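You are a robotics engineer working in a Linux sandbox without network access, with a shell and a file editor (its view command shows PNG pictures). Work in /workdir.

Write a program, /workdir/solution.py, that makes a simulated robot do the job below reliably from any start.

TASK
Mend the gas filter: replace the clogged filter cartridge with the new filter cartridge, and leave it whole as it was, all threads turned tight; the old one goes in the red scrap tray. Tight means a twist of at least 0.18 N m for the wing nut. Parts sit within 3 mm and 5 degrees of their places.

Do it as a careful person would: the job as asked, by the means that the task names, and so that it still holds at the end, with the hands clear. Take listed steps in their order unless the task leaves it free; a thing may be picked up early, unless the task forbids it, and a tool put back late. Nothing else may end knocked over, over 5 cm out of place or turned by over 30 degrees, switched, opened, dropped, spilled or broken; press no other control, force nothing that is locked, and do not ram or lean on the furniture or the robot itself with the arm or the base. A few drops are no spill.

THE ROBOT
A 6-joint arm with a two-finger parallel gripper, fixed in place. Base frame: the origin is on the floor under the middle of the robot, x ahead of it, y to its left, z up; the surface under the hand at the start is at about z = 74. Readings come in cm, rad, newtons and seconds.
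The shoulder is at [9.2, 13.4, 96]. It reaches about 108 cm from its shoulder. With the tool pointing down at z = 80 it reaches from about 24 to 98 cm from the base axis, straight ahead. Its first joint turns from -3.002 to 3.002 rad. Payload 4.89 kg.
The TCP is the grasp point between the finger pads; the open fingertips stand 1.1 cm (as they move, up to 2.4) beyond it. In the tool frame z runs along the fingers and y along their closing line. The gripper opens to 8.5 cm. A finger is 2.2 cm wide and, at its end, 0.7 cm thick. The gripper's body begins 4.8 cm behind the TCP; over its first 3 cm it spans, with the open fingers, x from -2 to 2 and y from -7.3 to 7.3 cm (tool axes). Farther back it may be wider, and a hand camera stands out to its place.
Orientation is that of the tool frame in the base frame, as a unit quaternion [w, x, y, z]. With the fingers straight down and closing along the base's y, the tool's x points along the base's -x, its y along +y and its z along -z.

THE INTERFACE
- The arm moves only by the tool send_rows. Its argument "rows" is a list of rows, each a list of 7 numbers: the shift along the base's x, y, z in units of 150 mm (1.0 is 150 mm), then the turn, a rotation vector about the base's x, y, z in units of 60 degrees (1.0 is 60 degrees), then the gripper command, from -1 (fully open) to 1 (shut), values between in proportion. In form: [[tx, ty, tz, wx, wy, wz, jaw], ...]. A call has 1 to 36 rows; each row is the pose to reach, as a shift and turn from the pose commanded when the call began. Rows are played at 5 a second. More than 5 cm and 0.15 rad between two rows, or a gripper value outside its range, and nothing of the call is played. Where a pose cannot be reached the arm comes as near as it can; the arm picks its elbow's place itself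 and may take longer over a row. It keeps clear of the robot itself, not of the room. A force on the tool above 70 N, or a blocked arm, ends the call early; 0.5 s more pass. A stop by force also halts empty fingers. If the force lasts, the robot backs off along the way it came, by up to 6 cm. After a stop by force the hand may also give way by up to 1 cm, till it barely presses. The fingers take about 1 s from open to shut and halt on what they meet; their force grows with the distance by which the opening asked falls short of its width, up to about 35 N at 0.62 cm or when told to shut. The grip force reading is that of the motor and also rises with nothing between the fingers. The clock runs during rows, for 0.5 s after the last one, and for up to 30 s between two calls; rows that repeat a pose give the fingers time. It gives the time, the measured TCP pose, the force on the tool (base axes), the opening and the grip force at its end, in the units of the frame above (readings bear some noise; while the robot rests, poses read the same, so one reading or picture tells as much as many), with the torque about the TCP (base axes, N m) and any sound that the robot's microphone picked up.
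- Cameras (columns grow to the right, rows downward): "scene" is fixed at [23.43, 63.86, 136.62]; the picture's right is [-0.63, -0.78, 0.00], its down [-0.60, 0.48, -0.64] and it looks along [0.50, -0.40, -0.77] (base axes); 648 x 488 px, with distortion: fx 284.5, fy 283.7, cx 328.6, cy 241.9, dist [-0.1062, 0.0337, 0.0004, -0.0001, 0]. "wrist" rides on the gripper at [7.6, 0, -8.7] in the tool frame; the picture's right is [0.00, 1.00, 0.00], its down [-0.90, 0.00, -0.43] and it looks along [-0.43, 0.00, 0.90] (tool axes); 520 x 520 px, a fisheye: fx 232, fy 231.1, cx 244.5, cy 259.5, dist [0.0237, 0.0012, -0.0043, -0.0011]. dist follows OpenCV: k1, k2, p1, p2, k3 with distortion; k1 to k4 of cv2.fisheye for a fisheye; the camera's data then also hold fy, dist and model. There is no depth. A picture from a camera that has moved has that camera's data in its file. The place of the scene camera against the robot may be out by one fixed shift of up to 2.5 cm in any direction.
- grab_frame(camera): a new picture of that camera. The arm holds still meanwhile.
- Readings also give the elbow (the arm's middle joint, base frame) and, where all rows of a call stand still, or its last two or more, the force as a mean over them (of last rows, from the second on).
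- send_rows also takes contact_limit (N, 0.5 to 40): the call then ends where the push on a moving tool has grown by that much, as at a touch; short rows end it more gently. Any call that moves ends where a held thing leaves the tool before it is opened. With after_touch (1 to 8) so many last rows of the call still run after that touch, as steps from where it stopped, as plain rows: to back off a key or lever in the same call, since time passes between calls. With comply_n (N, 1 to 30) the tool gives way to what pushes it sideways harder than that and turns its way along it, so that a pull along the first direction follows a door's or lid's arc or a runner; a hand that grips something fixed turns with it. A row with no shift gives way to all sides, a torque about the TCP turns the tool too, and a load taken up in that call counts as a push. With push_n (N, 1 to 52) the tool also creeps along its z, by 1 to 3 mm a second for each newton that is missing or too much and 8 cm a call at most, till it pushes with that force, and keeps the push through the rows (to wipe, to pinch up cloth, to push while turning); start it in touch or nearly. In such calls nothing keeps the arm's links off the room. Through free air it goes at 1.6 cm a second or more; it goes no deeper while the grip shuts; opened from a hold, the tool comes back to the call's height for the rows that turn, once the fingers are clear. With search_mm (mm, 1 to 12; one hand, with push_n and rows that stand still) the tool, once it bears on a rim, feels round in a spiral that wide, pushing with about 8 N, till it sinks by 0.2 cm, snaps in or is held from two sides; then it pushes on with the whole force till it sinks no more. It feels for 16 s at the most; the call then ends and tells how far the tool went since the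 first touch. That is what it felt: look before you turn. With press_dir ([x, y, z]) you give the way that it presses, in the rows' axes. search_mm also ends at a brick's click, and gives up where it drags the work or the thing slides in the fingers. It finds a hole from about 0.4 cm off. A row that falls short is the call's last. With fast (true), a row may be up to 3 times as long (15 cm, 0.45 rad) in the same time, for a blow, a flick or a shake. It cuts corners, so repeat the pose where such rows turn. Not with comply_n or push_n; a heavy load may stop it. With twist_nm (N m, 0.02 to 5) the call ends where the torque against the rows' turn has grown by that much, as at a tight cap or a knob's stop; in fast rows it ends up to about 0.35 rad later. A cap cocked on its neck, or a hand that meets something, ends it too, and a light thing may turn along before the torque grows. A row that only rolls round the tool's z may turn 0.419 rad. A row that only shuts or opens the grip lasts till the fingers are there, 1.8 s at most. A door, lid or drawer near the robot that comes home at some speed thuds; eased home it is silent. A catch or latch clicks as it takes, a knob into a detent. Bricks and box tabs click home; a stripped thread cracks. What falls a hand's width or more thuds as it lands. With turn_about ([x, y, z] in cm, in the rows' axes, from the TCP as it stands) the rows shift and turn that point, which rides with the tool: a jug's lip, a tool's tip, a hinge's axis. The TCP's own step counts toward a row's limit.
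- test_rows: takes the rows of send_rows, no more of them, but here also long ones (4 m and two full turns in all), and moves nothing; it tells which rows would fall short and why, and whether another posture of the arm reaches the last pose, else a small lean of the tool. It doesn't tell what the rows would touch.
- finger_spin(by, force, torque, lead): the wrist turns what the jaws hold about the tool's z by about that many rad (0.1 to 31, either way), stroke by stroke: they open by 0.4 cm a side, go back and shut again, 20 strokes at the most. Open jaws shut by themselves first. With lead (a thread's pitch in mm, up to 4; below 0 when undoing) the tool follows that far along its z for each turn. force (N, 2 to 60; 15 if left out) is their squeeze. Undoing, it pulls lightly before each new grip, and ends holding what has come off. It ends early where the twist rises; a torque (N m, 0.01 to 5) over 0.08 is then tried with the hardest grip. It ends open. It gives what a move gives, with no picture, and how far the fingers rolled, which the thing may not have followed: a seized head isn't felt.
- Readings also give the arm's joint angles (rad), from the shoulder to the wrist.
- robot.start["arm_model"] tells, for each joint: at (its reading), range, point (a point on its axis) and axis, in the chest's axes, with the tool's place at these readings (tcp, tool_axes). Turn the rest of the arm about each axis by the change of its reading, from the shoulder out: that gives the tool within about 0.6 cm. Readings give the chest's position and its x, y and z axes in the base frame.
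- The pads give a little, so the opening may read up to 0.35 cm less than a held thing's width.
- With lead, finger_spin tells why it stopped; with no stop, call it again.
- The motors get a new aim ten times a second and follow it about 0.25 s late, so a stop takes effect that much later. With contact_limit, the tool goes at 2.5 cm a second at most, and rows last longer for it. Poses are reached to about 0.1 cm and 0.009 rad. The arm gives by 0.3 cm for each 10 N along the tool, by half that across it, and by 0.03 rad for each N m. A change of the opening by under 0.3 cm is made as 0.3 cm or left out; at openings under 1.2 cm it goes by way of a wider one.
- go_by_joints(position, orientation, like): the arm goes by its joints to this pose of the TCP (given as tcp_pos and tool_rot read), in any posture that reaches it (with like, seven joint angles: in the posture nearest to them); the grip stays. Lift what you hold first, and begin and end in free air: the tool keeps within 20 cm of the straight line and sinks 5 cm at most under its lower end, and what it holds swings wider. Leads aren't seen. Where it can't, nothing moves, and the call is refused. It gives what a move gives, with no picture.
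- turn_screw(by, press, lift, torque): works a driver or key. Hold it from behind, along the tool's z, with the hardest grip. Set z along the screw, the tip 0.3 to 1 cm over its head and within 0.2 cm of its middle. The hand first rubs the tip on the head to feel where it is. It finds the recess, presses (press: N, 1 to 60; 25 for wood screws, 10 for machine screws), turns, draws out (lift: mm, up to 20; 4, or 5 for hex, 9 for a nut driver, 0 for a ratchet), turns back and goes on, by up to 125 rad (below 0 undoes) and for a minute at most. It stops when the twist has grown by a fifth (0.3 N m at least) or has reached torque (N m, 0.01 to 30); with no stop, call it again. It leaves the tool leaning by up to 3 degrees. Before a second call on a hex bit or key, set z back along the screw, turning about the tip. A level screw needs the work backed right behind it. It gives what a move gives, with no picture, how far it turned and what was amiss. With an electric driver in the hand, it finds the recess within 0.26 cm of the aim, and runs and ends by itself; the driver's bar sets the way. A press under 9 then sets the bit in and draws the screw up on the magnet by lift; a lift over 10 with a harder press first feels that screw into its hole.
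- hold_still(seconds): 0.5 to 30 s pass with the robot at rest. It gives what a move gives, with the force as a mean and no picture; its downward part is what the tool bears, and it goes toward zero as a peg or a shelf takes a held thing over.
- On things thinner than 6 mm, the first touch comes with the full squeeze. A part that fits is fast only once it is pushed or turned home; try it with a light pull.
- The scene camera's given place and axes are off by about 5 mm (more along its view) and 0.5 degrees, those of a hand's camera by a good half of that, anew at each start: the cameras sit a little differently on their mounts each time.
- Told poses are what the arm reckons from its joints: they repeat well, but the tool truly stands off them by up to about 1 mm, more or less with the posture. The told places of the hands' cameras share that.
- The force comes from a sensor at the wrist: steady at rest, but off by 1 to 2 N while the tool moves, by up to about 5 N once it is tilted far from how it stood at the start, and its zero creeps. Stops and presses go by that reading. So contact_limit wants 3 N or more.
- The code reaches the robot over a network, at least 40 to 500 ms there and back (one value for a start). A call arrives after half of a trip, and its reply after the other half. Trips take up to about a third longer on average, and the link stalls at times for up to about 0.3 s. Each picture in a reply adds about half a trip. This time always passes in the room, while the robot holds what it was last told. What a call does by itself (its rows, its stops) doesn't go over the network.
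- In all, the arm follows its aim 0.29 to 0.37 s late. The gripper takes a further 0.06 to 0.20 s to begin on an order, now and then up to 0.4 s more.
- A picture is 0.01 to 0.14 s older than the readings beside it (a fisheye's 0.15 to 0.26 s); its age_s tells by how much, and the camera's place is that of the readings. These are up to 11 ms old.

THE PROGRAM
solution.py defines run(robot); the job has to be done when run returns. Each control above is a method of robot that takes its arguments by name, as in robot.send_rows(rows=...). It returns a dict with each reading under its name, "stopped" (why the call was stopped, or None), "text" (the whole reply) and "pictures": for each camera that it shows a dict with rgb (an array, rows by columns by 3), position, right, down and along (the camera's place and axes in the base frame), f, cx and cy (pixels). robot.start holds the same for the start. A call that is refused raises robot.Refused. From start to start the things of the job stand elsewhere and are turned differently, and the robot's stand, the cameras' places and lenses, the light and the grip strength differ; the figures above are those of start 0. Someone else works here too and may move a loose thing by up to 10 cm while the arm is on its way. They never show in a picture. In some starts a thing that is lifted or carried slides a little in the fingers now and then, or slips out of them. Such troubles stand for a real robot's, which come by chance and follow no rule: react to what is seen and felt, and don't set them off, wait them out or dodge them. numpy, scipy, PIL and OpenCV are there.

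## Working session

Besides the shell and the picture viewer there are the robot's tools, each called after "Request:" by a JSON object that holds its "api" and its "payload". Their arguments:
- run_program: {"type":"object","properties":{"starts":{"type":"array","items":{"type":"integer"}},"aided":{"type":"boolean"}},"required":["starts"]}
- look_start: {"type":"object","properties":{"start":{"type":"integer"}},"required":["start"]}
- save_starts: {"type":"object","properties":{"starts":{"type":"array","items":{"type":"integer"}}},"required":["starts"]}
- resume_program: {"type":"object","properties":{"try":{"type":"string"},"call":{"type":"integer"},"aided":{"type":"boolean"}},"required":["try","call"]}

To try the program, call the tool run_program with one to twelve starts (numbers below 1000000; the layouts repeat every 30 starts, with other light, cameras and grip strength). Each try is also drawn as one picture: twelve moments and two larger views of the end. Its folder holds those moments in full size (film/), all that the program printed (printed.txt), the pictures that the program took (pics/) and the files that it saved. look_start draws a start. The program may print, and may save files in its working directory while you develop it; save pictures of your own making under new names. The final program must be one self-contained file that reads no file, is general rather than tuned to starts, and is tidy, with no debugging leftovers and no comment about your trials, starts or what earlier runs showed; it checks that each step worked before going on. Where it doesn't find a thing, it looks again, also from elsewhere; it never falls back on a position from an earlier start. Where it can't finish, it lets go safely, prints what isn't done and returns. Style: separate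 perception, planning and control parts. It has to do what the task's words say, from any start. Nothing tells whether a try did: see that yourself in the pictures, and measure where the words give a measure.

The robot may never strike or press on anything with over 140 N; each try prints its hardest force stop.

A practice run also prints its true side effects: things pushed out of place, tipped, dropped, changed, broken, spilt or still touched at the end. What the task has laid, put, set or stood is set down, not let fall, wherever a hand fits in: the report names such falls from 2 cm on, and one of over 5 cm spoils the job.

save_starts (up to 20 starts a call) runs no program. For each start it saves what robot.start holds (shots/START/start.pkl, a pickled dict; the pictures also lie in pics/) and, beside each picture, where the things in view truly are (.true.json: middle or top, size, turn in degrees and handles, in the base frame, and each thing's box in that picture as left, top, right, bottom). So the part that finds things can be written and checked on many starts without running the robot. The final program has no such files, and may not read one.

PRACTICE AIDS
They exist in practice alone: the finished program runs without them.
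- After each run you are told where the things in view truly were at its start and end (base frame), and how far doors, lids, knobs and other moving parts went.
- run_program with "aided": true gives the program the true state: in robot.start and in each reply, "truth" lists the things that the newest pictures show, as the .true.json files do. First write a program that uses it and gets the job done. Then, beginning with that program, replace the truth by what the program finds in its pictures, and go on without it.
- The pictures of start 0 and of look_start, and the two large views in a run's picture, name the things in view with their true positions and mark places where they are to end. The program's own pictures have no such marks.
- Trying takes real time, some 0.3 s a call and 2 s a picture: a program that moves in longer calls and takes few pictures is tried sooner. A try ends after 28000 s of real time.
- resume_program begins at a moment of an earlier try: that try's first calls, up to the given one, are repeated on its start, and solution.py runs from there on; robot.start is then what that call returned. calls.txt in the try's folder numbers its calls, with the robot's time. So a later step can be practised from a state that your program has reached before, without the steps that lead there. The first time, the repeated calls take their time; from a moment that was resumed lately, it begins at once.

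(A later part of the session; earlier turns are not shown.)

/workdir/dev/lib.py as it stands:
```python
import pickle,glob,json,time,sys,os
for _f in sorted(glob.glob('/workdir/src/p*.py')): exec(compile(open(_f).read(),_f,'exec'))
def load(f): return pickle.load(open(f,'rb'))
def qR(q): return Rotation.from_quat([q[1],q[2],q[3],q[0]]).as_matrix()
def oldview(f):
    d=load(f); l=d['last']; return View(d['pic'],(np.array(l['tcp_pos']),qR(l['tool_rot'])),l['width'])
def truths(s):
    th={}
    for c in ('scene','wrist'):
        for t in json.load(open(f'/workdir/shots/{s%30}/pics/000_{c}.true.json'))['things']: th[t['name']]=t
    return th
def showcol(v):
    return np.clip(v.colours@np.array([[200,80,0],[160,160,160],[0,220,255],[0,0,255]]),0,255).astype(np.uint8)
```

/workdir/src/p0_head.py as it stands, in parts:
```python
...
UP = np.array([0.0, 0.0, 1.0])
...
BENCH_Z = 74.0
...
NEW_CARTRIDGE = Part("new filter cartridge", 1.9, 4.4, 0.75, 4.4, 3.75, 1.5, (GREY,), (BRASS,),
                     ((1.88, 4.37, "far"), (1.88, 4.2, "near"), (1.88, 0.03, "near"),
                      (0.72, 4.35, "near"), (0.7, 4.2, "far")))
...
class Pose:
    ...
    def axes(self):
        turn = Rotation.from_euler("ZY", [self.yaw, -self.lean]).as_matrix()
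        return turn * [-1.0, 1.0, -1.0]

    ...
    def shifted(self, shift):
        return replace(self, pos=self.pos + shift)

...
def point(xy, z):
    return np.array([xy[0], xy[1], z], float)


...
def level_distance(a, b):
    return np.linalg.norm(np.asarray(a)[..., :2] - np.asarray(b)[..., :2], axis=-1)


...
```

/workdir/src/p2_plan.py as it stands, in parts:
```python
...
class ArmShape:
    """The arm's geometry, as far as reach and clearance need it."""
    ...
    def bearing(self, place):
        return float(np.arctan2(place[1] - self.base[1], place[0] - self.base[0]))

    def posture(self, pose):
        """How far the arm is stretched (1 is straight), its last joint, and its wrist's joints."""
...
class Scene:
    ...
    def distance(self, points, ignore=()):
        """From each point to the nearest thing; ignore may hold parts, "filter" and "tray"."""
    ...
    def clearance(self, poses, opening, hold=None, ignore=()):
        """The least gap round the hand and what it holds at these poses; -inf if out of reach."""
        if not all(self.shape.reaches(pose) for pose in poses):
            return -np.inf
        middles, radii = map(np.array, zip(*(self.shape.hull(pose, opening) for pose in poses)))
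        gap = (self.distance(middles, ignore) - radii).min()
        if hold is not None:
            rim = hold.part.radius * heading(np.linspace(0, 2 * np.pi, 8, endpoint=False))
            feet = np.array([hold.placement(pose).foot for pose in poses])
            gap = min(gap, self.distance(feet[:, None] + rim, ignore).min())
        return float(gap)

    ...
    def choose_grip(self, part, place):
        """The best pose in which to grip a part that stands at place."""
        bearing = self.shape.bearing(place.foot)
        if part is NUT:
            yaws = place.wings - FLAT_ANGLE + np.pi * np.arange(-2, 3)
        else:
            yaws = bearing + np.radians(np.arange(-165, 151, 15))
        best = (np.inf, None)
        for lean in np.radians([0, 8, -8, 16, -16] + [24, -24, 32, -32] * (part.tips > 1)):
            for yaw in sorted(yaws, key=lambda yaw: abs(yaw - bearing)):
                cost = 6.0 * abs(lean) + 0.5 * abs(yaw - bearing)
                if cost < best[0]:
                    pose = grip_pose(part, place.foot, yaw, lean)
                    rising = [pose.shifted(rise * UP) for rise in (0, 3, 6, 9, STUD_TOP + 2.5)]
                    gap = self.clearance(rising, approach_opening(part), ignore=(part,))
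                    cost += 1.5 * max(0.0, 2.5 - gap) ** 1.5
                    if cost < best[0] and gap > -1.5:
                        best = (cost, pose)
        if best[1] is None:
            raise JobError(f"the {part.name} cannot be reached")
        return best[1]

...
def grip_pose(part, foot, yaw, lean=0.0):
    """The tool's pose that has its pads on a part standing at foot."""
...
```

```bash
        return True

    def turn_nut(self, way, **options):
        """One stroke, following the thread; way 1 undoes. Gives why it was stopped."""
        angle = way * min(np.pi, self.scene.shape.room_to_turn(self.arm.pose, way))
        return self.arm.roll(angle, THREAD_PITCH * angle / (2 * np.pi), **options)

    def unscrew_nut(self):
        """Turn the nut off the stud; it ends in the fingers."""
        arm, scene = self.arm, self.scene
        pose = scene.nut_grip(scene.seat(NUT), self.wings, 1)
        arm.opening = approach_opening(NUT)
        self.travel(pose.shifted(3.5 * UP))
        if arm.move(pose, step=0.3, rest=3, contact_limit=TOUCH + 1):
            raise JobError("the fingers do not get down to the wing nut")
        unloaded = arm.upward_force
        self.take_hold(NUT, scene.seat(NUT))
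        self.hold = Hold.between(NUT, Placement(scene.seat(NUT), UP, self.wings), pose)
        for _ in range(40):
            self.turn_nut(1)
            if not self.nut_is_threaded(unloaded):
                scene.stack.remove(NUT)
                self.first_hold = self.hold, self.first_hold[1]
                self.lift(STUD_TOP + POST_MARGIN)
                return
            unloaded = self.regrip_nut(1)
        raise JobError("the wing nut does not come off")

    def start_nut(self):
        """Set the carried nut on the stud and turn it until its thread has caught."""
        arm, scene = self.arm, self.scene
        tip = scene.filter + STUD_TOP * UP
        yaw = scene.nut_grip(tip, self.wings + 0.4, -1).yaw
        for attempt in range(2 * ATTEMPTS):
            self.align_over_post(yaw)
            unloaded = arm.upward_force
            aim = tip + 0.12 * np.sqrt(attempt) * heading(2.4 * attempt)
            arm.move(self.hold.pose_for(aim + 0.8 * UP, yaw), step=0.5)
            self.lower_onto(aim, 99.0)
            arm.move(self.hold.pose_for(aim, yaw).at_height(arm.pose.pos[2] - 0.12), rest=2)
            self.turn_nut(-1, step=0.2, twist_nm=0.15)
            if self.nut_is_threaded(unloaded):
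                scene.stack.append(NUT)
                return
            self.lift(STUD_TOP + POST_MARGIN)
        raise JobError("the wing nut does not catch its thread")

    def tighten_nut(self):
        """Run the started nut down to the bowl and turn it tight."""
        arm, scene = self.arm, self.scene
        self.hold = replace(self.hold, foot=(scene.filter + (STUD_TOP - 0.2) * UP - arm.pose.pos) @ arm.pose.axes)
        for _ in range(40):
            self.regrip_nut(-1)
            if self.turn_nut(-1, step=0.2, twist_nm=0.15):
                break
        self.regrip_nut(-1)
        for _ in range(30):
            arm.roll(-0.05)
            arm.rest()
            if arm.twist > FINAL_TWIST:
                arm.roll(0.02)
                self.release(NUT)
                return
        raise JobError("the wing nut does not get tight")

    # ---- The whole -------------------------------------------------------------------

    def transfer(self, part, deliver):
        """Pick a part up from wherever it is and deliver it, anew whenever it is lost."""
        for _ in range(ATTEMPTS):
            try:
                if self.hold is None:
                    (self.pick_from_post if part in self.scene.stack else self.pick_from_bench)(part)
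                deliver()
                return
            except PartLost:
                self.recover(part)
        raise JobError(f"the {part.name} keeps getting lost")

    def recover(self, part):
        """Find out where a part is that has left the fingers."""
        scene, last = self.scene, self.arm.measured.pos
        self.release(part)
        if level_distance(last, scene.filter) < 1.5:
            if part not in scene.stack:
                scene.stack.append(part)
        else:
            scene.loose[part] = Placement(point(last, BENCH_Z), UP)

    def steps(self):
        """The steps of the job, in order."""
        def move(part, deliver):
            return lambda: self.transfer(part, deliver)

        return [("find the things", self.survey),
                ("measure the filter", self.measure_filter),
                ("unscrew the wing nut", self.unscrew_nut),
                ("set the wing nut aside", move(NUT, self.park)),
                ("take off the bowl", move(BOWL, self.park)),
                ("take off the ring", move(RING, self.park)),
                ("put the clogged cartridge in the tray", move(OLD_CARTRIDGE, self.put_in_tray)),
                ("fit the new cartridge", move(NEW_CARTRIDGE, self.put_on_post)),
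                ("fit the ring", move(RING, self.put_on_post)),
                ("fit the bowl", move(BOWL, self.put_on_post)),
                ("start the wing nut", move(NUT, self.start_nut)),
                ("tighten the wing nut", self.tighten_nut),
                ("clear the hand", self.withdraw)]

    def withdraw(self):
        self.look_from(self.scene.overlook(self.scene.filter))


def run(robot):
    job = Job(robot)
    steps = job.steps()
    for index, (_, step) in enumerate(steps):
        try:
            step()
        except (JobError, PartLost, robot.Refused) as error:
            print(f"Stopped: {error}. Not done: " + "; ".join(name for name, _ in steps[index:]) + ".")
            return
    print("The filter is mended.")
E
cat > dev/logger.py <<'E'


# ---- practice only ----
import pickle as _pk, time as _tm, traceback as _tb
_LOG=open('log.txt','w'); _DEPTH=[0]; _FRAMES=[]; _N=[0]; _CLK=[0.0]
def _w(*a): _LOG.write('%4d %5.1f '%(_N[0],_CLK[0])+'  '*_DEPTH[0]+' '.join(map(str,a))+'\n'); _LOG.flush()
def _f(x):
    if isinstance(x,Part): return x.name.split()[-1] if 'cartridge' not in x.name else x.name.split()[0]
    if isinstance(x,Pose): return 'P(%s y%.0f l%.0f)'%(_f(x.pos),np.degrees(x.yaw),np.degrees(x.lean))
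    if isinstance(x,Placement): return 'Pl(%s w%.0f%s)'%(_f(x.foot),np.degrees(x.wings),'' if x.axis[2]>0.999 else ' a'+_f(x.axis))
    if isinstance(x,Hold): return 'H(%s l%.1f w%.0f)'%(_f(x.foot),np.degrees(x.lean),np.degrees(x.wings))
    if isinstance(x,View): return 'V%s'%x.picture.get('n','')
    if isinstance(x,np.ndarray): return '['+' '.join('%.2f'%v for v in x)+']' if x.ndim==1 and x.size<9 else 'arr'
    if isinstance(x,(float,np.floating)): return '%.2f'%x
    if isinstance(x,(list,tuple)): return '('+','.join(_f(v) for v in x[:8])+')'
    if x is None or isinstance(x,(str,int,bool,np.bool_)): return str(x)[:70]
    return getattr(x,'__name__','.')
def _wrapm(cls,name):
    fn=getattr(cls,name)
    def g(self,*a,**k):
        _w('>',name,*map(_f,a)); _DEPTH[0]+=1
        try: r=fn(self,*a,**k)
        except BaseException as e: _DEPTH[0]-=1; _w('!',name,type(e).__name__,e); raise
        _DEPTH[0]-=1
        if r is not None or name in('take_hold','watch_hold','locate'): _w('<',name,_f(r if r is not None or name=='locate' else self.hold))
        return r
    g.__name__=name; setattr(cls,name,g)
def _wrapf(name):
    fn=globals()[name]
    def g(*a,**k):
        t=_tm.process_time(); r=fn(*a,**k); _w('=',name,*[_f(x) for x in a[:3] if isinstance(x,(Part,View,list))][:2],'->',_f(r),'%.1fs'%(_tm.process_time()-t)); return r
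    globals()[name]=g
for _n,_v in list(vars(Job).items()):
    if callable(_v) and _n not in('__init__','look','check_grip','steps','look_from','travel','rise','carry_over'): _wrapm(Job,_n)
for _n in('best_place','refine_standing','measure_slide','calibrate','wing_angle','find_tray','find_leaflet','find_lying','fit_lying'):
    if _n in globals(): _wrapf(_n)
_SHORT={'wing nut':'nut','filter bowl':'bowl','swarf catcher ring':'ring','clogged filter cartridge':'clogged','new filter cartridge':'new','red scrap tray':'tray'}
class _Proxy:
    def __init__(s,r): s.r=r; s.start=r.start; s.Refused=r.Refused; s.last=r.start; s.seen={}
    def send_rows(s,**k):
        try: r=s.r.send_rows(**k)
        except s.Refused as e: _w('REFUSED',e); raise
        _N[0]+=1; _CLK[0]=r['clock']; s.last=r
        j=r['joint angles']; extra=[l for l in r['text'].split('\n') if 'sound' in l.lower() or 'hear' in l.lower()]
        _w('.',len(k['rows']),*[a[:7] for a in k if a!='rows'],r['tcp_pos'],'y%.0f'%np.degrees(j[0]-j[-1]),'F',r.get('mean force',r['force']),'T',r['ft_torque'][2],'w',r['width'],'g',r['gripper_force'],('STOP '+r['stopped'][:110]) if r['stopped'] else '',*extra)
        if 'search_mm' in k: _w('TEXT',r['text'][:400].replace('\n',' | '))
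        return r
    def grab_frame(s,**k):
        r=s.r.grab_frame(**k); _N[0]+=1; p=r['pictures'][k['camera']]; p['n']=_N[0]
        q={a:b for a,b in p.items() if a!='rgb'}
        _FRAMES.append(dict(n=_N[0],cam=k['camera'],pic=q,truth=r.get('truth'),last={a:b for a,b in s.last.items() if a not in('pictures','truth')}))
        ch=[]
        for t in r.get('truth') or []:
            if t['name'] in _SHORT:
                v='%s%s y%.0f t%.0f'%(_SHORT[t['name']],t['centre'],t['yaw'],t['tilt'])
                if s.seen.get(t['name'])!=v: ch.append(v)
                s.seen[t['name']]=v
        _w('PIC',*ch)
        return r
    def __getattr__(s,n):
        f=getattr(s.r,n)
        def g(**k):
            r=f(**k); _N[0]+=1; _w('.',n,r.get('text','')[:200].replace('\n',' | ')); return r
        return g
_run=run
def run(robot):
    try: _run(_Proxy(robot))
    except Exception: _w(_tb.format_exc()); print('CRASH',_tb.format_exc()[-300:])
    finally: _pk.dump(_FRAMES,open('frames.pkl','wb'))
E
cat > build.sh <<'E'
#!/bin/bash
# build.sh [dev]: assemble solution.py
cd /workdir; python - "$@" <<'P'
import glob,sys
t='\n\n\n'.join(open(f).read().strip('\n') for f in sorted(glob.glob('src/p*.py')))+'\n'
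for a in sys.argv[1:]: t+=open('dev/'+a+'.py').read()
open('solution.py','w').write(t); compile(t,'s','exec'); print(len(t.split('\n')),'lines')
P
E
chmod +x build.sh; ./build.sh logger; cat > dev/t2.py <<'E'
from lib import *
for R in sorted(glob.glob('/workdir/runs/011_*')):
    s=int(R.split('start')[1]); th=truths(s); c=point(th['filter bowl']['centre'],74); n=point(th['new filter cartridge']['centre'],74)
    fs=sorted(glob.glob(R+'/shot*.pkl')); vs=[oldview(f) for f in fs[:3]]
    sc=Scene(ArmShape(load(f'/workdir/shots/{s%30}/start.pkl'))); sc.filter=c; sc.leaflet=find_leaflet(vs,c); sc.bare=bare_bench(vs,c); sc.tray=find_tray(vs[0],point(th['scrap']['top'],74),20,.5)
    sc.loose[NEW_CARTRIDGE]=Placement(n,UP); t=time.time(); o=f'{s} vp{len(sc.filter_viewpoints(0))}'
    for p in (NUT,BOWL,RING):
        sp=sc.parking_spot(); sc.loose[p]=Placement(sp,UP); o+=' %s'%(sp-c)[:2].round(0)
    sc.stack=[]
    g=sc.choose_grip(NEW_CARTRIDGE,sc.loose[NEW_CARTRIDGE]); o+=' yaw %.0f lean %.0f gap %.1f'%(np.degrees(g.yaw-sc.shape.bearing(n)),np.degrees(g.lean),sc.clearance([g],6.4,ignore=(NEW_CARTRIDGE,)))
    h=Hold.between(NEW_CARTRIDGE,sc.loose.pop(NEW_CARTRIDGE),g); y=sc.carrying_yaw(h,[sc.seat(h.part),c+12.7*UP],sc.shape.bearing(c),("filter",))
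    r=sc.route(g.shifted(7.3*UP),h.pose_for(c+12.7*UP,y),3.8,h)
    print(o,'myaw %.0f'%np.degrees(y-sc.shape.bearing(c)),[round(p.pos[2]) for p in r],'t%.1f'%(time.time()-t))
print(vars(sc.shape))
E
cd dev; python t2.py
```

```text
1442 linesTraceback (most recent call last):
  File "/workdir/dev/t2.py", line 10, in <module>
    g=sc.choose_grip(NEW_CARTRIDGE,sc.loose[NEW_CARTRIDGE]); o+=' yaw %.0f lean %.0f gap %.1f'%(np.degrees(g.yaw-sc.shape.bearing(n)),np.degrees(g.lean),sc.clearance([g],6.4,ignore=(NEW_CARTRIDGE,)))
  File "/workdir/src/p2_plan.py", line 186, in choose_grip
    raise JobError(f"the {part.name} cannot be reached")
lib.JobError: the new filter cartridge cannot be reached
```

```bash
cd /workdir/dev; wc -l ../src/*.py; python -c "
from lib import *
sh=ArmShape(load('/workdir/shots/11/start.pkl')); print(vars(sh))
for s in (8,11,23,27):
  n=point(truths(s)['new filter cartridge']['centre'],74); b=sh.bearing(n); print(s,n,level_distance(n,sh.base))
  for l in (0,8,16,24,32,40):
    g=grip_pose(NEW_CARTRIDGE,n,b,np.radians(l)); print('  ',l,[round(sh.posture(g.shifted(z*UP))[0],3) for z in (0,6,13.7)],g.axes[:,2].round(2))
"
```

```text
  162 ../src/p0_head.py
  401 ../src/p1_perc.py
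  235 ../src/p2_plan.py
  113 ../src/p3_ctrl.py
  461 ../src/p4_job.py
 1372 total
{'base': array([ 6.01,  0.  , 96.01]), 'side': np.float64(13.394170000000003), 'links': np.float64(81.70001174690972), 'wrist_link': np.float64(10.001485999999996), 'tool_length': np.float64(24.202879046579035)}
8 [75.9 66.1 74. ] 96.1967884079297
   0 [np.float64(1.046), np.float64(1.054), np.float64(1.071)] [-0. -0. -1.]
   8 [np.float64(1.003), np.float64(1.01), np.float64(1.026)] [ 0.1   0.1  -0.99]
   16 [np.float64(0.964), np.float64(0.969), np.float64(0.983)] [ 0.2   0.19 -0.96]
   24 [np.float64(0.929), np.float64(0.932), np.float64(0.944)] [ 0.3   0.28 -0.91]
   32 [np.float64(0.9), np.float64(0.9), np.float64(0.909)] [ 0.39  0.36 -0.85]
   40 [np.float64(0.879), np.float64(0.876), np.float64(0.881)] [ 0.47  0.44 -0.77]
11 [ 90.4 -58.1  74. ] 102.45624480723467
   0 [np.float64(1.123), np.float64(1.13), np.float64(1.146)] [-0.  0. -1.]
   8 [np.float64(1.08), np.float64(1.087), np.float64(1.102)] [ 0.11 -0.08 -0.99]
   16 [np.float64(1.041), np.float64(1.046), np.float64(1.059)] [ 0.23 -0.16 -0.96]
   24 [np.float64(1.006), np.float64(1.009), np.float64(1.02)] [ 0.34 -0.23 -0.91]
   32 [np.float64(0.978), np.float64(0.978), np.float64(0.986)] [ 0.44 -0.3  -0.85]
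   40 [np.float64(0.957), np.float64(0.954), np.float64(0.959)] [ 0.53 -0.36 -0.77]
23 [59.7 82.4 74. ] 98.34823892678507
   0 [np.float64(1.073), np.float64(1.08), np.float64(1.097)] [-0. -0. -1.]
   8 [np.float64(1.03), np.float64(1.036), np.float64(1.052)] [ 0.08  0.12 -0.99]
   16 [np.float64(0.99), np.float64(0.995), np.float64(1.009)] [ 0.15  0.23 -0.96]
   24 [np.float64(0.955), np.float64(0.958), np.float64(0.97)] [ 0.22  0.34 -0.91]
   32 [np.float64(0.927), np.float64(0.927), np.float64(0.936)] [ 0.29  0.44 -0.85]
   40 [np.float64(0.906), np.float64(0.903), np.float64(0.908)] [ 0.35  0.54 -0.77]
27 [66.2 75.1 74. ] 96.24368083152264
   0 [np.float64(1.047), np.float64(1.054), np.float64(1.071)] [-0. -0. -1.]
   8 [np.float64(1.004), np.float64(1.01), np.float64(1.027)] [ 0.09  0.11 -0.99]
   16 [np.float64(0.964), np.float64(0.969), np.float64(0.984)] [ 0.17  0.22 -0.96]
   24 [np.float64(0.929), np.float64(0.932), np.float64(0.945)] [ 0.25  0.32 -0.91]
   32 [np.float64(0.901), np.float64(0.901), np.float64(0.91)] [ 0.33  0.41 -0.85]
   40 [np.float64(0.88), np.float64(0.877), np.float64(0.882)] [ 0.4   0.5  -0.77]
```

```bash
cd /workdir; python - <<'E'
s=open('src/p2_plan.py').read()
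s=s.replace("np.radians([0, 8, -8, 16, -16] + [24, -24, 32, -32] * (part.tips > 1))","np.radians(sorted(range(-42, 43, 6) if part.tips > 1 else range(-18, 19, 6), key=abs))")
s=s.replace("""        gap = (self.distance(middles, ignore) - radii).min()
""","""        gap = min((self.distance(middles, ignore) - radii).min(),
                  (middles[..., 2] - radii - BENCH_Z)[radii > 2].min())
""")
open('src/p2_plan.py','w').write(s)
E
cd dev; python t2.py
```

```text
11 vp6 [ 0. 16.] [-11.  11.] [10. 18.] yaw -15 lean 36 gap 3.1 myaw -15 [91, 91, 91, 91] t0.1
16 vp6 [-16.   0.] [  8. -13.] [-14. -10.] yaw 0 lean 0 gap 2.6 myaw 0 [90, 90, 90, 90] t0.0
17 vp6 [-16.   0.] [-6. 14.] [  6. -14.] yaw 120 lean 0 gap 1.7 myaw 0 [90, 90, 90, 90] t0.1
2 vp6 [-16.   0.] [-11. -11.] [-11.  11.] yaw 0 lean -12 gap 1.3 myaw 0 [91, 91, 91, 91] t0.2
21 vp6 [-16.   0.] [-6. 14.] [-16.  10.] yaw -15 lean 0 gap 2.7 myaw 0 [90, 90, 90, 90] t0.0
23 vp5 [-16.   0.] [  2. -16.] [-19. -10.] yaw 0 lean 24 gap 5.1 myaw 0 [91, 91, 91, 91] t0.1
25 vp6 [-16.   0.] [-6. 14.] [ -8. -13.] yaw 0 lean 12 gap 2.4 myaw 0 [91, 91, 91, 91] t0.1
3 vp6 [-16.   0.] [ -6. -14.] [-6. 14.] yaw -15 lean 0 gap 2.3 myaw 0 [90, 90, 90, 90] t0.0
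31 vp6 [-16.   0.] [-6. 14.] [-14. -10.] yaw 0 lean 0 gap 4.8 myaw 0 [90, 90, 90, 90] t0.0
43 vp5 [-9. 20.] [ 8. 20.] [-1. 26.] yaw -60 lean 0 gap 3.1 myaw 0 [90, 90, 90, 90] t0.0
58 vp6 [-16.   0.] [ 0. 16.] [-11. -11.] yaw 15 lean -12 gap 2.1 myaw 0 [91, 91, 91, 91] t0.1
8 vp5 [-16.   0.] [ -6. -14.] [-16. -10.] yaw 150 lean -24 gap 2.4 myaw -75 [91, 91, 91, 91] t0.1
{'base': array([6.01e+00, 2.40e-03, 9.60e+01]), 'side': np.float64(13.393119142898712), 'links': np.float64(81.69410185949414), 'wrist_link': np.float64(9.9977916009264), 'tool_length': np.float64(24.207299889815186)}
```

```bash
cd /workdir; ./build.sh logger
```

```text
1443 lines
```

Request:
{"api": "run_program", "payload": {"starts": [0,2,8,13], "aided": true}}

```text
start 0: the program ran to its end; ended at 377 s after 199 calls; force stops 0; side effects: none; picture: runs/013_start0/film.png
truly, at the start (base frame, cm): new filter cartridge middle [35.7, 69.8, 76.2], turned 162.0 degrees; filter bowl middle [54.5, 50.0, 81.3], turned -90.0 degrees; wing nut middle [54.5, 50.0, 85.4], turned -90.0 degrees; scrap top [53.9, 34.8, 74.4], turned -90.0 degrees; ear defenders middle [90.0, -2.0, 78.1], turned -60.0 degrees
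truly, at the end (base frame, cm): new filter cartridge middle [54.4, 50.0, 80.6], turned 141.0 degrees; swarf catcher ring middle [36.7, 53.1, 74.5], turned -90.0 degrees; filter bowl middle [43.7, 61.4, 77.0], turned -45.0 degrees; wing nut middle [40.3, 43.7, 75.1], turned 59.0 degrees; clogged filter cartridge middle [53.9, 34.4, 76.6], turned -89.0 degrees; scrap top [53.9, 34.8, 74.4], turned -90.0 degrees; red scrap tray middle [53.9, 34.8, 75.5], turned -90.0 degrees; filter leaflet middle [76.2, 52.6, 87.3], turned -79.0 degrees
Stopped: the swarf catcher ring cannot be reached. Not done: fit the ring; fit the bowl; start the wing nut; tighten the wing nut; clear the hand.

start 2: the program ran to its end; ended at 414 s after 181 calls; force stops 0; side effects: none; picture: runs/013_start2/film.png
truly, at the start (base frame, cm): new filter cartridge middle [67.8, 55.4, 76.2], turned -106.0 degrees; filter bowl middle [59.5, 50.0, 81.3], turned -90.0 degrees; wing nut middle [59.5, 50.0, 85.4], turned -90.0 degrees; scrap top [54.9, 23.9, 74.4], turned -55.0 degrees
truly, at the end (base frame, cm): new filter cartridge middle [59.4, 50.0, 80.6], turned -105.0 degrees; swarf catcher ring middle [63.6, 35.0, 74.5], turned -75.0 degrees; filter bowl middle [46.7, 41.2, 77.0], turned -85.0 degrees; wing nut middle [44.8, 54.6, 75.1], turned 89.0 degrees; clogged filter cartridge middle [54.9, 23.3, 76.6], turned -90.0 degrees; scrap top [54.9, 23.9, 74.4], turned -55.0 degrees; red scrap tray middle [54.9, 23.9, 75.5], turned -55.0 degrees; filter leaflet middle [84.4, 51.2, 87.3], turned -82.0 degrees
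Stopped: the swarf catcher ring cannot be reached. Not done: fit the ring; fit the bowl; start the wing nut; tighten the wing nut; clear the hand.

start 8: the program ran to its end; ended at 394 s after 174 calls; force stops 0; side effects: gf ring is still touched; picture: runs/013_start8/film.png
truly, at the start (base frame, cm): new filter cartridge middle [75.9, 66.1, 76.2], turned 177.0 degrees; filter bowl middle [64.5, 60.0, 81.3], turned -90.0 degrees; wing nut middle [64.5, 60.0, 85.4], turned -90.0 degrees; scrap top [73.3, 35.8, 74.4], turned -88.0 degrees
truly, at the end (base frame, cm): new filter cartridge middle [75.9, 66.1, 76.2], turned 177.0 degrees; swarf catcher ring middle [60.2, 33.6, 80.9], turned -149.0 degrees; filter bowl middle [48.7, 60.5, 77.0], turned -90.0 degrees; wing nut middle [52.3, 50.3, 75.1], turned -104.0 degrees; clogged filter cartridge middle [64.5, 60.0, 80.6], turned -90.0 degrees; scrap top [73.3, 35.8, 74.4], turned -88.0 degrees; red scrap tray middle [73.3, 35.8, 75.5], turned -88.0 degrees
Stopped: the swarf catcher ring could not be set down. Not done: take off the ring; put the clogged cartridge in the tray; fit the new cartridge; fit the ring; fit the bowl; start the wing nut; tighten the wing nut; clear the hand.

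start 13: the program ran to its end; ended at 640 s after 328 calls; force stops 0; side effects: none; picture: runs/013_start13/film.png
truly, at the start (base frame, cm): new filter cartridge middle [59.7, -50.0, 76.2], turned 160.0 degrees; filter bowl middle [60.0, -64.5, 81.3], turned -180.0 degrees; wing nut middle [60.0, -64.5, 85.4], turned -180.0 degrees; scrap top [38.2, -53.3, 74.4], turned -158.0 degrees; red scrap tray middle [38.2, -53.3, 75.5], turned -158.0 degrees
truly, at the end (base frame, cm): filter bowl middle [60.0, -64.5, 81.3], turned 175.0 degrees; wing nut middle [60.0, -64.5, 85.4], turned -60.0 degrees; clogged filter cartridge middle [38.0, -52.8, 76.6], turned 180.0 degrees; scrap top [38.2, -53.3, 74.4], turned -158.0 degrees; red scrap tray middle [38.2, -53.3, 75.5], turned -158.0 degrees; filter leaflet middle [71.6, -85.5, 87.3], turned 168.0 degrees
The filter is mended.
```

```bash
cd /workdir/runs; grep -v '^ *[0-9]* *[0-9.]* *\. ' 013_start13/log.txt | grep -v 'turn_nut\|regrip_nut\|nut_is_thr' | grep -v 'PIC$' | cut -c6-190 | sed 's/  */ /g' | head -230
```

```text
 0.0 > survey
 0.9 > spot_tray
 0.9 = find_tray V -> ([39.00 -54.00 74.00],0.31) 0.2s
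 0.9 < spot_tray [39.00 -54.00 74.00]
 4.2 PIC new[59.7, -50.0, 76.2] y160 t0 bowl[60.0, -64.5, 81.3] y-180 t0 nut[60.0, -64.5, 85.4] y-180 t0 tray[38.2, -53.3, 75.5] y-158 t0
 4.2 = best_place (V3) -> ([59.80 -64.00 74.00],0.62) 0.0s
 9.8 = best_place (V5,V7) -> ([59.55 -64.50 74.00],0.74) 0.0s
 9.8 = find_tray V3 -> ([38.00 -53.00 74.00],0.42) 0.1s
 9.8 = find_leaflet (V3,V5,V7) -> ([71.55 -75.50 74.00],4.50) 0.6s
 9.8 > locate new (V3,V5,V7) [59.55 -64.50 74.00] 45
 9.8 = best_place (V3,V5,V7) -> ([59.39 -49.84 74.00],0.70) 1.1s
 9.8 < locate Pl([59.39 -49.84 74.00] w0)
 9.8 > measure_filter
 15.5 = refine_standing (V9) bowl -> ([59.92 -64.90 78.42],0.67) 0.0s
 17.4 = refine_standing (V11) bowl -> ([60.00 -64.79 78.42],0.88) 0.0s
 22.2 = refine_standing (V13) bowl -> ([59.70 -64.46 78.42],0.94) 0.0s
 27.0 = refine_standing (V15) bowl -> ([60.24 -64.33 78.42],0.90) 0.0s
 29.0 = refine_standing (V17) bowl -> ([60.13 -64.36 78.42],0.90) 0.0s
 29.0 = calibrate (V9,V11,V13,V15,V17) ([59.92 -64.90 78.42],[60.00 -64.79 78.42],[59.70 -64.46 78.42],[60.24 -64.33 78.42],[60.13 -64.36 78.42]) -> ([0.00 -0.06 0.21 -0.02 0.01 -0.00
 29.0 = wing_angle (V9,V11,V13,V15,V17) -> (0.00,0.73) 0.0s
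 29.0 > unscrew_nut
 35.2 > take_hold nut [59.95 -64.55 84.32]
 37.4 PIC bowl[60.0, -64.5, 81.3] y180 t0
 37.4 = refine_standing (V21) nut -> ([59.85 -64.57 84.32],0.71) 0.0s
 37.4 = wing_angle (V21) -> (0.00,0.69) 0.0s
 37.4 = measure_slide V21 -> ([-0.43 0.54 -0.00],0.90) 0.1s
 37.4 < take_hold H([-0.18 -0.03 2.59] l-0.1 w-23)
201.4 > lift 12.70
202.8 > watch_hold
202.8 PIC bowl[60.0, -64.5, 81.4] y-180 t0 nut[60.0, -64.5, 87.8] y-1 t0
202.8 = measure_slide V110 -> ([-0.18 0.07 0.12],0.93) 0.1s
202.8 < watch_hold H([0.33 0.00 2.13] l7.4 w-23)
202.8 > transfer nut park
202.8 > park
207.3 > watch_hold
207.3 PIC nut[67.8, -43.8, 81.9] y-1 t7
207.3 = measure_slide V112 -> ([-0.17 0.05 0.12],1.00) 0.1s
207.3 < watch_hold H([0.34 0.00 2.11] l6.9 w-23)
207.3 > lower_onto [67.55 -44.00 74.00] 1.50
213.2 < lower_onto 0.53
213.2 > release nut
218.0 > transfer bowl park
218.0 > pick_from_post bowl
225.4 > take_hold bowl [59.95 -64.55 78.42]
227.4 PIC nut[67.9, -43.8, 75.1] y0 t0
227.4 = refine_standing (V121) bowl -> ([59.93 -64.50 78.42],0.74) 0.0s
227.4 = measure_slide V121 -> ([-0.02 -0.04 -0.01],0.89) 0.2s
227.4 < take_hold H([0.09 -0.06 4.62] l-0.1 w0)
227.4 > lift 12.70
232.6 > watch_hold
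232.6 PIC bowl[60.0, -64.5, 89.6] y-180 t0 clogged[60.0, -64.5, 80.6] y-180 t0
232.6 = measure_slide V123 -> ([-0.05 -0.02 -0.01],0.83) 0.2s
232.6 < watch_hold H([0.09 -0.06 4.62] l-0.1 w0)
232.6 > park
237.2 > watch_hold
237.2 PIC bowl[51.2, -44.5, 84.2] y-180 t0
237.2 = measure_slide V125 -> ([-0.04 -0.12 -0.02],0.79) 0.2s
237.2 < watch_hold H([0.09 -0.06 4.62] l-0.1 w0)
237.2 > lower_onto [51.05 -44.50 74.00] 1.50
243.8 < lower_onto -0.01
243.8 > release bowl
249.0 > transfer ring park
249.0 > pick_from_post ring
253.8 > take_hold ring [59.95 -64.55 82.80]
255.8 PIC ring[60.0, -64.5, 83.3] y180 t0 bowl[51.2, -44.4, 77.0] y-180 t0 clogged[60.0, -64.5, 80.6] y180 t0
255.8 = refine_standing (V134) ring -> ([60.10 -64.57 82.80],0.67) 0.0s
255.8 = measure_slide V134 -> ([0.06 -0.08 -0.04],0.69) 0.1s
255.8 < take_hold H([-0.13 0.07 2.47] l-0.1 w0)
255.8 > lift 12.70
259.1 > watch_hold
259.1 PIC ring[60.0, -64.5, 87.2] y180 t0
259.1 = measure_slide V136 -> ([0.14 -0.18 -0.04],0.56) 0.2s
259.1 < watch_hold H([-0.13 0.07 2.47] l-0.1 w0)
259.1 > park
262.8 > watch_hold
262.8 PIC ring[52.5, -53.5, 81.9] y-150 t0
262.8 = measure_slide V138 -> ([0.05 -0.11 -0.02],0.71) 0.2s
262.8 < watch_hold H([-0.13 0.07 2.47] l-0.1 w0)
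262.8 > lower_onto [52.55 -53.50 74.00] 1.50
269.3 < lower_onto -0.02
269.3 > release ring
274.1 > transfer clogged put_in_tray
274.1 > pick_from_post clogged
280.8 > take_hold clogged [59.95 -64.55 78.40]
282.8 PIC ring[52.5, -53.5, 74.5] y-151 t0
282.8 = refine_standing (V147) clogged -> ([59.97 -64.68 78.40],0.60) 0.1s
282.8 = measure_slide V147 -> ([0.19 -0.27 0.00],0.83) 0.2s
282.8 < take_hold H([-0.12 -0.04 3.71] l0.0 w0)
282.8 > lift 12.70
288.0 > watch_hold
288.0 PIC clogged[60.0, -64.4, 88.9] y180 t0
288.0 = measure_slide V149 -> ([0.14 -0.22 -0.01],0.55) 0.3s
288.0 < watch_hold H([-0.12 -0.04 3.71] l0.0 w0)
288.0 > put_in_tray
292.7 PIC clogged[38.0, -52.8, 83.6] y180 t0
292.7 = find_tray V151 -> ([37.50 -52.50 74.00],0.31) 0.2s
292.7 > watch_hold
292.7 = measure_slide V152 -> ([0.18 -0.23 0.00],0.84) 0.3s
292.7 < watch_hold H([-0.12 -0.04 3.71] l0.0 w0)
292.7 > lower_onto [38.00 -53.00 74.40] 1.50
299.5 < lower_onto -0.03
299.5 > release clogged
304.3 > transfer new put_on_post
304.3 > pick_from_bench new
308.3 PIC clogged[38.0, -52.8, 76.6] y180 t0
308.3 > locate new (V160) [59.39 -49.84 74.00] 13
308.3 = best_place (V160) -> ([59.69 -49.92 74.00],0.93) 0.0s
308.3 = refine_standing (V160) new -> ([59.77 -50.13 74.00],0.73) 0.0s
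308.3 < locate Pl([59.77 -50.13 74.00] w0)
308.3 > descend_round new Pl([59.77 -50.13 74.00] w0)
313.8 > locate new (V163) [59.77 -50.13 74.00] 1.50
313.8 = best_place (V163) -> ([59.79 -50.11 74.00],0.93) 0.0s
313.8 = refine_standing (V163) new -> ([59.77 -50.16 74.00],0.52) 0.1s
313.8 < locate Pl([59.77 -50.16 74.00] w0)
315.2 < descend_round True
315.2 > take_hold new [59.77 -50.16 74.00]
317.2 = refine_standing (V166) new -> ([59.71 -50.22 74.00],0.59) 0.1s
317.2 = measure_slide V166 -> ([0.20 -0.28 0.01],0.74) 0.2s
317.2 < take_hold H([0.01 -0.04 3.78] l0.3 w0)
317.2 > lift 7.30
322.0 > watch_hold
322.0 PIC new[59.7, -50.0, 83.5] y160 t0
322.0 = measure_slide V168 -> ([0.29 -0.32 -0.03],0.71) 0.2s
322.0 < watch_hold H([0.01 -0.04 3.78] l0.3 w0)
322.0 > put_on_post
322.0 > align_over_post -0.87
325.8 > watch_hold
325.8 PIC new[59.9, -64.4, 88.9] y152 t0
325.8 = measure_slide V170 -> ([0.19 -0.34 -0.09],0.73) 0.2s
325.8 < watch_hold H([-0.28 -0.04 3.71] l-5.0 w0)
327.8 > watch_hold
327.8 PIC new[59.9, -64.3, 88.9] y153 t5
327.8 = measure_slide V172 -> ([0.12 -0.21 -0.08],0.71) 0.2s
327.8 < watch_hold H([-0.33 -0.04 3.85] l-4.6 w0)
329.8 > watch_hold
329.8 PIC new[59.8, -64.2, 89.0] y153 t5
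329.8 = measure_slide V174 -> ([0.07 -0.21 -0.08],0.73) 0.2s
329.8 < watch_hold H([-0.38 -0.04 3.85] l-4.6 w0)
331.8 > lower_onto [59.95 -64.55 78.40] 99.00
334.8 < lower_onto 6.58
342.4 TEXT clock: 342.4 | tcp_pos: [60.14, -64.74, 82.12] | tool_rot: [-0.035, 0.422, 0.906, 0.018] | force: [-0.1, 0.1, 1.7] | mean force: [0.6, -0.48, 3.95] | ft_torque: [0.04, 0.
342.4 > watch_hold
342.4 PIC new[60.0, -64.5, 80.6] y151 t0
342.4 = measure_slide V178 -> ([0.39 -0.36 -0.11],0.73) 0.2s
342.4 < watch_hold H([-0.13 -0.04 3.69] l-6.2 w0)
342.4 > release new
348.4 > transfer ring put_on_post
348.4 > pick_from_bench ring
352.1 > locate ring (V184) [52.55 -53.50 74.00] 13
352.1 = best_place (V184) -> ([52.75 -53.30 74.00],0.71) 0.0s
352.1 = refine_standing (V184) ring -> ([52.58 -53.57 74.00],0.90) 0.0s
352.1 < locate Pl([52.58 -53.57 74.00] w0)
352.1 > descend_round ring Pl([52.58 -53.57 74.00] w0)
358.7 > locate ring (V187) [52.58 -53.57 74.00] 1.50
358.7 = best_place (V187) -> ([52.88 -53.57 74.00],0.74) 0.0s
358.7 = refine_standing (V187) ring -> ([52.53 -53.66 74.00],0.62) 0.0s
358.7 < locate Pl([52.53 -53.66 74.00] w0)
360.1 < descend_round True
360.1 > take_hold ring [52.53 -53.66 74.00]
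362.2 PIC ring[52.5, -53.6, 74.5] y-151 t0
362.2 = refine_standing (V190) ring -> ([52.51 -53.65 74.00],0.74) 0.0s
362.2 = measure_slide V190 -> ([0.19 -0.26 0.02],0.87) 0.1s
362.2 < take_hold H([0.06 0.04 2.47] l0.1 w0)
362.2 > lift 7.30
366.8 > watch_hold
366.8 PIC ring[52.5, -53.6, 81.7] y-151 t0
366.8 = measure_slide V192 -> ([0.11 -0.15 -0.03],0.86) 0.2s
366.8 < watch_hold H([0.06 0.04 2.47] l0.1 w0)
366.8 > put_on_post
366.8 > align_over_post -0.87
370.6 > watch_hold
370.6 PIC ring[59.9, -64.4, 87.1] y-167 t0
370.6 = measure_slide V194 -> ([0.16 -0.22 -0.03],0.78) 0.2s
370.6 < watch_hold H([0.06 0.04 2.47] l0.1 w0)
372.6 > lower_onto [59.95 -64.55 82.80] 99.00
377.8 < lower_onto 0.02
377.8 > release ring
382.2 > transfer bowl put_on_post
382.2 > pick_from_bench bowl
386.4 > locate bowl (V202) [51.05 -44.50 74.00] 13
386.4 = best_place (V202) -> ([51.65 -44.70 74.00],0.71) 0.0s
386.4 = refine_standing (V202) bowl -> ([51.20 -44.48 74.00],0.96) 0.0s
386.4 < locate Pl([51.20 -44.48 74.00] w0)
386.4 > descend_round bowl Pl([51.20 -44.48 74.00] w0)
391.5 > locate bowl (V205) [51.20 -44.48 74.00] 1.50
391.5 = best_place (V205) -> ([51.70 -44.78 74.00],0.45) 0.0s
391.5 = refine_standing (V205) bowl -> ([51.14 -44.52 74.00],0.94) 0.0s
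391.5 < locate Pl([51.14 -44.52 74.00] w0)
392.9 < descend_round True
392.9 > take_hold bowl [51.14 -44.52 74.00]
394.9 PIC bowl[51.2, -44.5, 77.0] y-180 t0
394.9 = refine_standing (V208) bowl -> ([51.08 -44.56 74.00],0.93) 0.0s
394.9 = measure_slide V208 -> ([0.01 -0.05 -0.01],0.96) 0.2s
394.9 < take_hold H([0.02 -0.07 4.56] l-0.1 w0)
394.9 > lift 7.30
399.6 > watch_hold
399.6 PIC bowl[51.2, -44.5, 84.2] y-180 t0
399.6 = measure_slide V210 -> ([0.00 -0.04 -0.01],0.84) 0.3s
399.6 < watch_hold H([0.02 -0.07 4.56] l-0.1 w0)
399.6 > put_on_post
399.6 > align_over_post -0.87
404.3 > watch_hold
404.3 PIC bowl[60.0, -64.5, 89.6] y175 t0
404.3 = measure_slide V212 -> ([-0.03 -0.02 -0.01],0.89) 0.2s
404.3 < watch_hold H([0.02 -0.07 4.56] l-0.1 w0)
406.3 > lower_onto [59.95 -64.55 78.42] 99.00
416.8 < lower_onto -0.01
416.8 > release bowl
421.6 > transfer nut start_nut
421.6 > pick_from_bench nut
426.2 PIC bowl[60.0, -64.5, 81.4] y175 t0
426.2 > locate nut (V221) [67.55 -44.00 74.00] 13
426.2 = best_place (V221) -> ([67.87 -43.86 74.00],0.88) 0.0s
426.2 = refine_standing (V221) nut -> ([67.99 -43.80 74.00],0.64) 0.1s
426.2 = wing_angle (V221) -> (0.00,0.82) 0.0s
426.2 < locate Pl([67.99 -43.80 74.00] w0)
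426.2 > descend_round nut Pl([67.99 -43.80 74.00] w0)
432.3 > locate nut (V224) [67.99 -43.80 74.00] 1.50
432.3 = best_place (V224) -> ([67.93 -43.86 74.00],0.91) 0.0s
432.3 = refine_standing (V224) nut -> ([68.02 -43.89 74.00],0.79) 0.0s
432.3 = wing_angle (V224) -> (0.00,0.76) 0.0s
432.3 < locate Pl([68.02 -43.89 74.00] w0)
433.9 < descend_round True
433.9 > take_hold nut [68.02 -43.89 74.00]
435.9 = refine_standing (V227) nut -> ([68.02 -43.88 74.00],0.74) 0.0s
435.9 = wing_angle (V227) -> (0.03,0.63) 0.0s
435.9 = measure_slide V227 -> ([-0.03 0.06 0.03],0.84) 0.1s
435.9 < take_hold H([0.01 0.03 2.62] l0.2 w25)
435.9 > lift 7.30
440.5 > watch_hold
```

```bash
cd /workdir/runs; cat > ../dev/lg.sh <<'E'
#!/bin/bash
# lg.sh run from to [all]
f=/workdir/runs/$1/log.txt
awk -v a=$2 -v b=$3 '$1>=a && $1<=b' $f | if [ -z "$4" ]; then grep -v '^ *[0-9]* *[0-9.]* *\. .*[0-9] *$' | grep -v 'turn_nut\|regrip_nut\|nut_is_thr\|> watch_hold\|> locate\|< locate\|PIC$'; else cat; fi | sed 's/  */ /g; s/ [0-9.]*s$//; s/, / /g' | cut -c1-170
E
chmod +x ../dev/lg.sh; ../dev/lg.sh 013_start13 230 262 a | grep -v "^ *[0-9]* [0-9.]* [<>]" ; echo; ../dev/lg.sh 013_start13 312 330 a| grep -v "^ *[0-9]* [0-9.]* [<>]"; echo; ../dev/lg.sh 013_start8 140 160 a| grep -v "^ *[0-9]* [0-9.]* [<>]"
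```

```text
 230 445.0 . 16 [59.99 -64.54 89.28] y0 F [-0.31 -0.32 0.0] T 0.02 w 1.68 g 23.9 
 231 445.0 PIC nut[59.9 -64.5 87.8] y22 t0
 231 445.0 = measure_slide V231 -> ([-0.21 0.25 0.04],0.73)
 232 446.9 . 3 [59.76 -64.61 89.52] y0 F [0.04 0.09 -0.55] T 0.0 w 1.68 g 23.2 
 233 446.9 PIC nut[59.7 -64.5 88.0] y22 t0
 233 446.9 = measure_slide V233 -> ([-0.22 0.27 0.05],0.74)
 234 448.8 . 3 [59.76 -64.59 89.52] y0 F [-0.02 -0.08 -0.41] T 0.02 w 1.68 g 24.1 
 235 450.0 . 2 [59.74 -64.57 88.82] y0 F [-0.6 -0.2 0.2] T 0.02 w 1.68 g 23.5 
 236 452.4 . 8 contact [59.74 -64.55 87.72] y0 F [-0.5 0.2 1.2] T 0.03 w 1.68 g 23.5 STOP stopped in row 8: the force on the tool changed by as much as was asked; the com
 237 453.8 . 3 [59.73 -64.55 87.72] y0 F [-0.5 0.22 3.06] T 0.03 w 1.68 g 23.6 
 238 457.8 . 16 twist_n [59.97 -64.55 87.63] y-180 F [6.0 -2.0 1.2] T 0.05 w 1.68 g 23.7 
 239 459.6 . 5 [59.98 -64.56 87.63] y-180 F [6.9 -3.22 -3.79] T 0.04 w 1.68 g 23.5 
 240 460.8 . 2 [59.97 -64.56 87.63] y-180 F [6.4 -2.3 1.6] T 0.05 w 1.68 g 23.4 
 241 462.9 . 1 [59.98 -64.55 87.63] y-180 F [-0.45 -0.46 0.05] T 0.02 w 5.59 g 0.0 
 242 465.3 . 8 [59.69 -64.57 87.52] y3 F [0.2 -0.5 -0.3] T 0.01 w 5.59 g 0.1 
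 243 466.7 . 3 [59.89 -64.54 87.54] y3 F [-0.46 -0.06 0.19] T 0.01 w 5.59 g 0.0 
 244 469.0 . 3 [59.88 -64.57 87.54] y3 F [-0.24 -0.43 0.17] T 0.0 w 1.68 g 24.1 
 245 473.0 . 16 twist_n [60.04 -64.54 87.48] y-178 F [4.0 -1.4 -0.3] T 0.04 w 1.63 g 23.7 
 246 475.2 . 1 [60.05 -64.54 87.48] y-178 F [-0.37 0.09 -0.27] T 0.01 w 5.59 g 0.0 
 247 477.6 . 8 [59.91 -64.55 87.48] y3 F [-0.4 -0.2 -0.3] T 0.03 w 5.59 g 0.0 
 248 479.0 . 3 [59.91 -64.55 87.49] y2 F [-0.33 -0.19 -0.31] T 0.03 w 5.59 g 0.0 
 249 481.0 . 3 [59.91 -64.55 87.49] y2 F [-0.33 -0.16 -0.28] T 0.02 w 1.68 g 23.5 
 250 485.0 . 16 twist_n [60.01 -64.56 87.42] y-178 F [3.9 -0.6 -0.6] T 0.04 w 1.63 g 23.9 
 251 487.1 . 1 [60.01 -64.56 87.42] y-178 F [-0.22 0.03 -0.5] T 0.01 w 5.59 g 0.0 
 252 489.4 . 8 [59.92 -64.56 87.4] y3 F [-0.3 -0.1 0.2] T 0.02 w 5.59 g 0.1 
 253 490.9 . 3 [59.92 -64.56 87.42] y2 F [-0.16 0.1 0.2] T 0.02 w 5.59 g 0.0 
 254 493.1 . 3 [59.92 -64.57 87.41] y2 F [-0.18 0.08 0.22] T 0.02 w 1.68 g 19.4 
 255 497.3 . 16 twist_n [60.04 -64.56 87.36] y-178 F [3.6 -0.3 0.5] T 0.05 w 1.63 g 20.2 
 256 499.3 . 1 [60.04 -64.56 87.36] y-178 F [-0.47 0.49 0.43] T 0.02 w 5.59 g 0.1 
 257 501.7 . 8 [59.9 -64.55 87.36] y3 F [-0.3 -0.5 0.1] T 0.0 w 5.59 g 0.0 
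 258 503.1 . 3 [59.91 -64.55 87.39] y3 F [-0.02 -0.49 0.17] T 0.0 w 5.59 g 0.0 
 259 505.3 . 3 [59.91 -64.55 87.39] y3 F [-0.02 -0.42 0.16] T 0.01 w 1.63 g 20.1 
 260 509.7 . 16 twist_n [60.02 -64.56 87.33] y-178 F [4.4 -1.4 -0.4] T 0.04 w 1.63 g 19.4 
 261 511.8 . 1 [60.02 -64.56 87.33] y-178 F [-0.15 -0.2 -0.31] T 0.01 w 5.59 g 0.0 
 262 514.2 . 8 [59.9 -64.55 87.31] y3 F [-0.3 0.0 -0.1] T 0.01 w 5.59 g 0.0 

 312 619.7 . 3 [59.96 -64.54 86.84] y-77 F [-0.41 -0.35 0.48] T 0.13 w 1.73 g 23.6 
 313 620.7 . 1 [59.96 -64.54 86.84] y-80 F [-1.0 0.2 0.4] T 0.3 w 1.73 g 23.7 
 314 622.1 . 3 [59.96 -64.54 86.84] y-80 F [-0.44 -0.34 0.49] T 0.17 w 1.73 g 23.7 
 315 623.1 . 1 [59.96 -64.54 86.84] y-82 F [-1.5 0.3 1.0] T 0.35 w 1.73 g 23.7 
 316 624.5 . 3 [59.96 -64.54 86.84] y-83 F [-0.88 -0.22 0.53] T 0.2 w 1.73 g 23.6 
 317 625.5 . 1 [59.97 -64.55 86.84] y-85 F [-0.7 0.0 0.2] T 0.38 w 1.73 g 24.0 
 318 626.9 . 3 [59.97 -64.55 86.84] y-85 F [-0.75 -0.12 0.31] T 0.2 w 1.73 g 23.8 
 319 628.0 . 1 [59.97 -64.55 86.84] y-88 F [-0.2 -1.2 0.3] T 0.45 w 1.77 g 23.3 
 320 629.4 . 3 [59.97 -64.55 86.84] y-88 F [-0.85 -0.38 0.6] T 0.25 w 1.77 g 24.0 
 321 630.4 . 1 [59.97 -64.55 86.84] y-90 F [-2.0 0.6 1.5] T 0.47 w 1.77 g 24.0 
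 322 631.8 . 3 [59.97 -64.55 86.84] y-91 F [-1.02 -0.41 0.79] T 0.35 w 1.77 g 23.9 
 323 632.8 . 1 [59.97 -64.55 86.84] y-90 F [-0.9 -0.1 0.1] T 0.17 w 1.73 g 23.6 
 324 634.0 . 1 [59.97 -64.55 86.84] y-90 F [-1.01 0.15 0.24] T 0.03 w 2.23 g 0.0 
 325 635.6 . 1 [59.97 -64.55 86.84] y-90 F [-0.92 0.27 0.33] T 0.04 w 5.63 g 0.1 
 326 637.2 . 4 [60.0 -64.58 89.71] y-90 F [-0.59 0.29 0.11] T 0.02 w 5.63 g 0.1 
 327 639.6 . 8 [56.08 -59.99 107.0] y-50 F [-0.65 0.15 -0.06] T 0.03 w 5.63 g 0.0 
 328 639.6 PIC bowl[60.0 -64.5 81.3] y175 t0 nut[60.0 -64.5 85.4] y-60 t0

 140 312.2 PIC ring[64.4 60.0 83.3] y-89 t0 bowl[48.7 60.5 77.0] y-90 t0
 140 312.2 = refine_standing (V140) ring -> ([64.43 60.17 82.80],0.69)
 140 312.2 = measure_slide V140 -> ([-1.03 1.00 0.03],0.66)
 141 316.3 . 9 contact [64.37 60.05 89.17] y46 F [0.43 -0.12 -0.27] T 0.01 w 2.88 g 31.1 
 142 316.3 PIC ring[64.4 60.1 87.2] y-89 t0
 142 316.3 = measure_slide V142 -> ([0.18 -0.24 -0.01],0.91)
 143 321.1 . 14 [60.15 43.5 82.51] y31 F [0.83 0.0 -0.39] T 0.01 w 2.88 g 31.2 
 144 321.1 PIC ring[60.1 43.5 80.5] y-104 t2
 144 321.1 = measure_slide V144 -> ([0.11 -0.14 -0.02],0.76)
 145 325.4 . 12 contact [60.12 43.49 76.82] y31 F [0.6 -0.1 0.1] T 0.0 w 2.88 g 30.9 
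 146 327.2 . 12 contact [60.14 43.47 76.55] y31 F [0.6 -0.1 0.6] T -0.01 w 2.88 g 30.5 STOP stopped in row 4: the force on the tool changed by as much as was asked; the c
 147 331.1 . 13 contact [60.14 43.52 82.58] y31 F [0.32 -0.27 -0.59] T -0.02 w 2.88 g 31.1 
 148 331.1 PIC ring[60.1 43.5 80.6] y-104 t2
 148 331.1 = measure_slide V148 -> ([0.09 -0.10 -0.04],0.70)
 149 335.1 . 10 [42.62 52.49 82.61] y31 F [0.45 -0.07 -0.26] T -0.02 w 2.88 g 31.4 
 150 335.1 PIC ring[42.5 52.4 80.6] y-104 t4
 150 335.1 = measure_slide V150 -> ([0.10 -0.12 -0.02],0.68)
 151 339.3 . 12 contact [42.63 52.48 76.85] y31 F [0.7 -0.1 0.0] T 0.0 w 2.88 g 31.3 
 152 341.1 . 12 contact [42.64 52.49 76.56] y31 F [0.8 -0.2 0.3] T 0.0 w 2.88 g 31.2 STOP stopped in row 4: the force on the tool changed by as much as was asked; the com
 153 345.0 . 13 contact [42.64 52.54 82.61] y31 F [0.24 -0.4 -0.51] T -0.02 w 2.88 g 30.7 
 154 345.0 PIC ring[42.5 52.5 80.6] y-104 t3
 154 345.0 = measure_slide V154 -> ([0.13 -0.09 -0.02],0.67)
 155 348.6 . 8 [51.15 40.98 82.64] y31 F [0.51 -0.55 -0.34] T -0.02 w 2.88 g 31.3 
 156 348.6 PIC ring[51.1 40.9 80.7] y-104 t3
 156 348.6 = measure_slide V156 -> ([0.08 -0.09 -0.03],0.65)
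 157 352.9 . 12 contact [51.17 40.98 76.81] y31 F [0.8 -0.7 0.0] T -0.02 w 2.88 g 31.4 
 158 354.8 . 12 contact [51.17 40.96 76.57] y31 F [0.7 -0.1 0.5] T 0.0 w 2.88 g 31.1 STOP stopped in row 4: the force on the tool changed by as much as was asked; the com
 159 358.7 . 13 contact [51.09 41.01 82.64] y31 F [0.74 -0.36 -0.24] T -0.04 w 2.88 g 31.2 
 160 358.7 PIC ring[51.0 40.9 80.7] y-104 t4
 160 358.7 = measure_slide V160 -> ([0.08 -0.06 -0.03],0.72)
```

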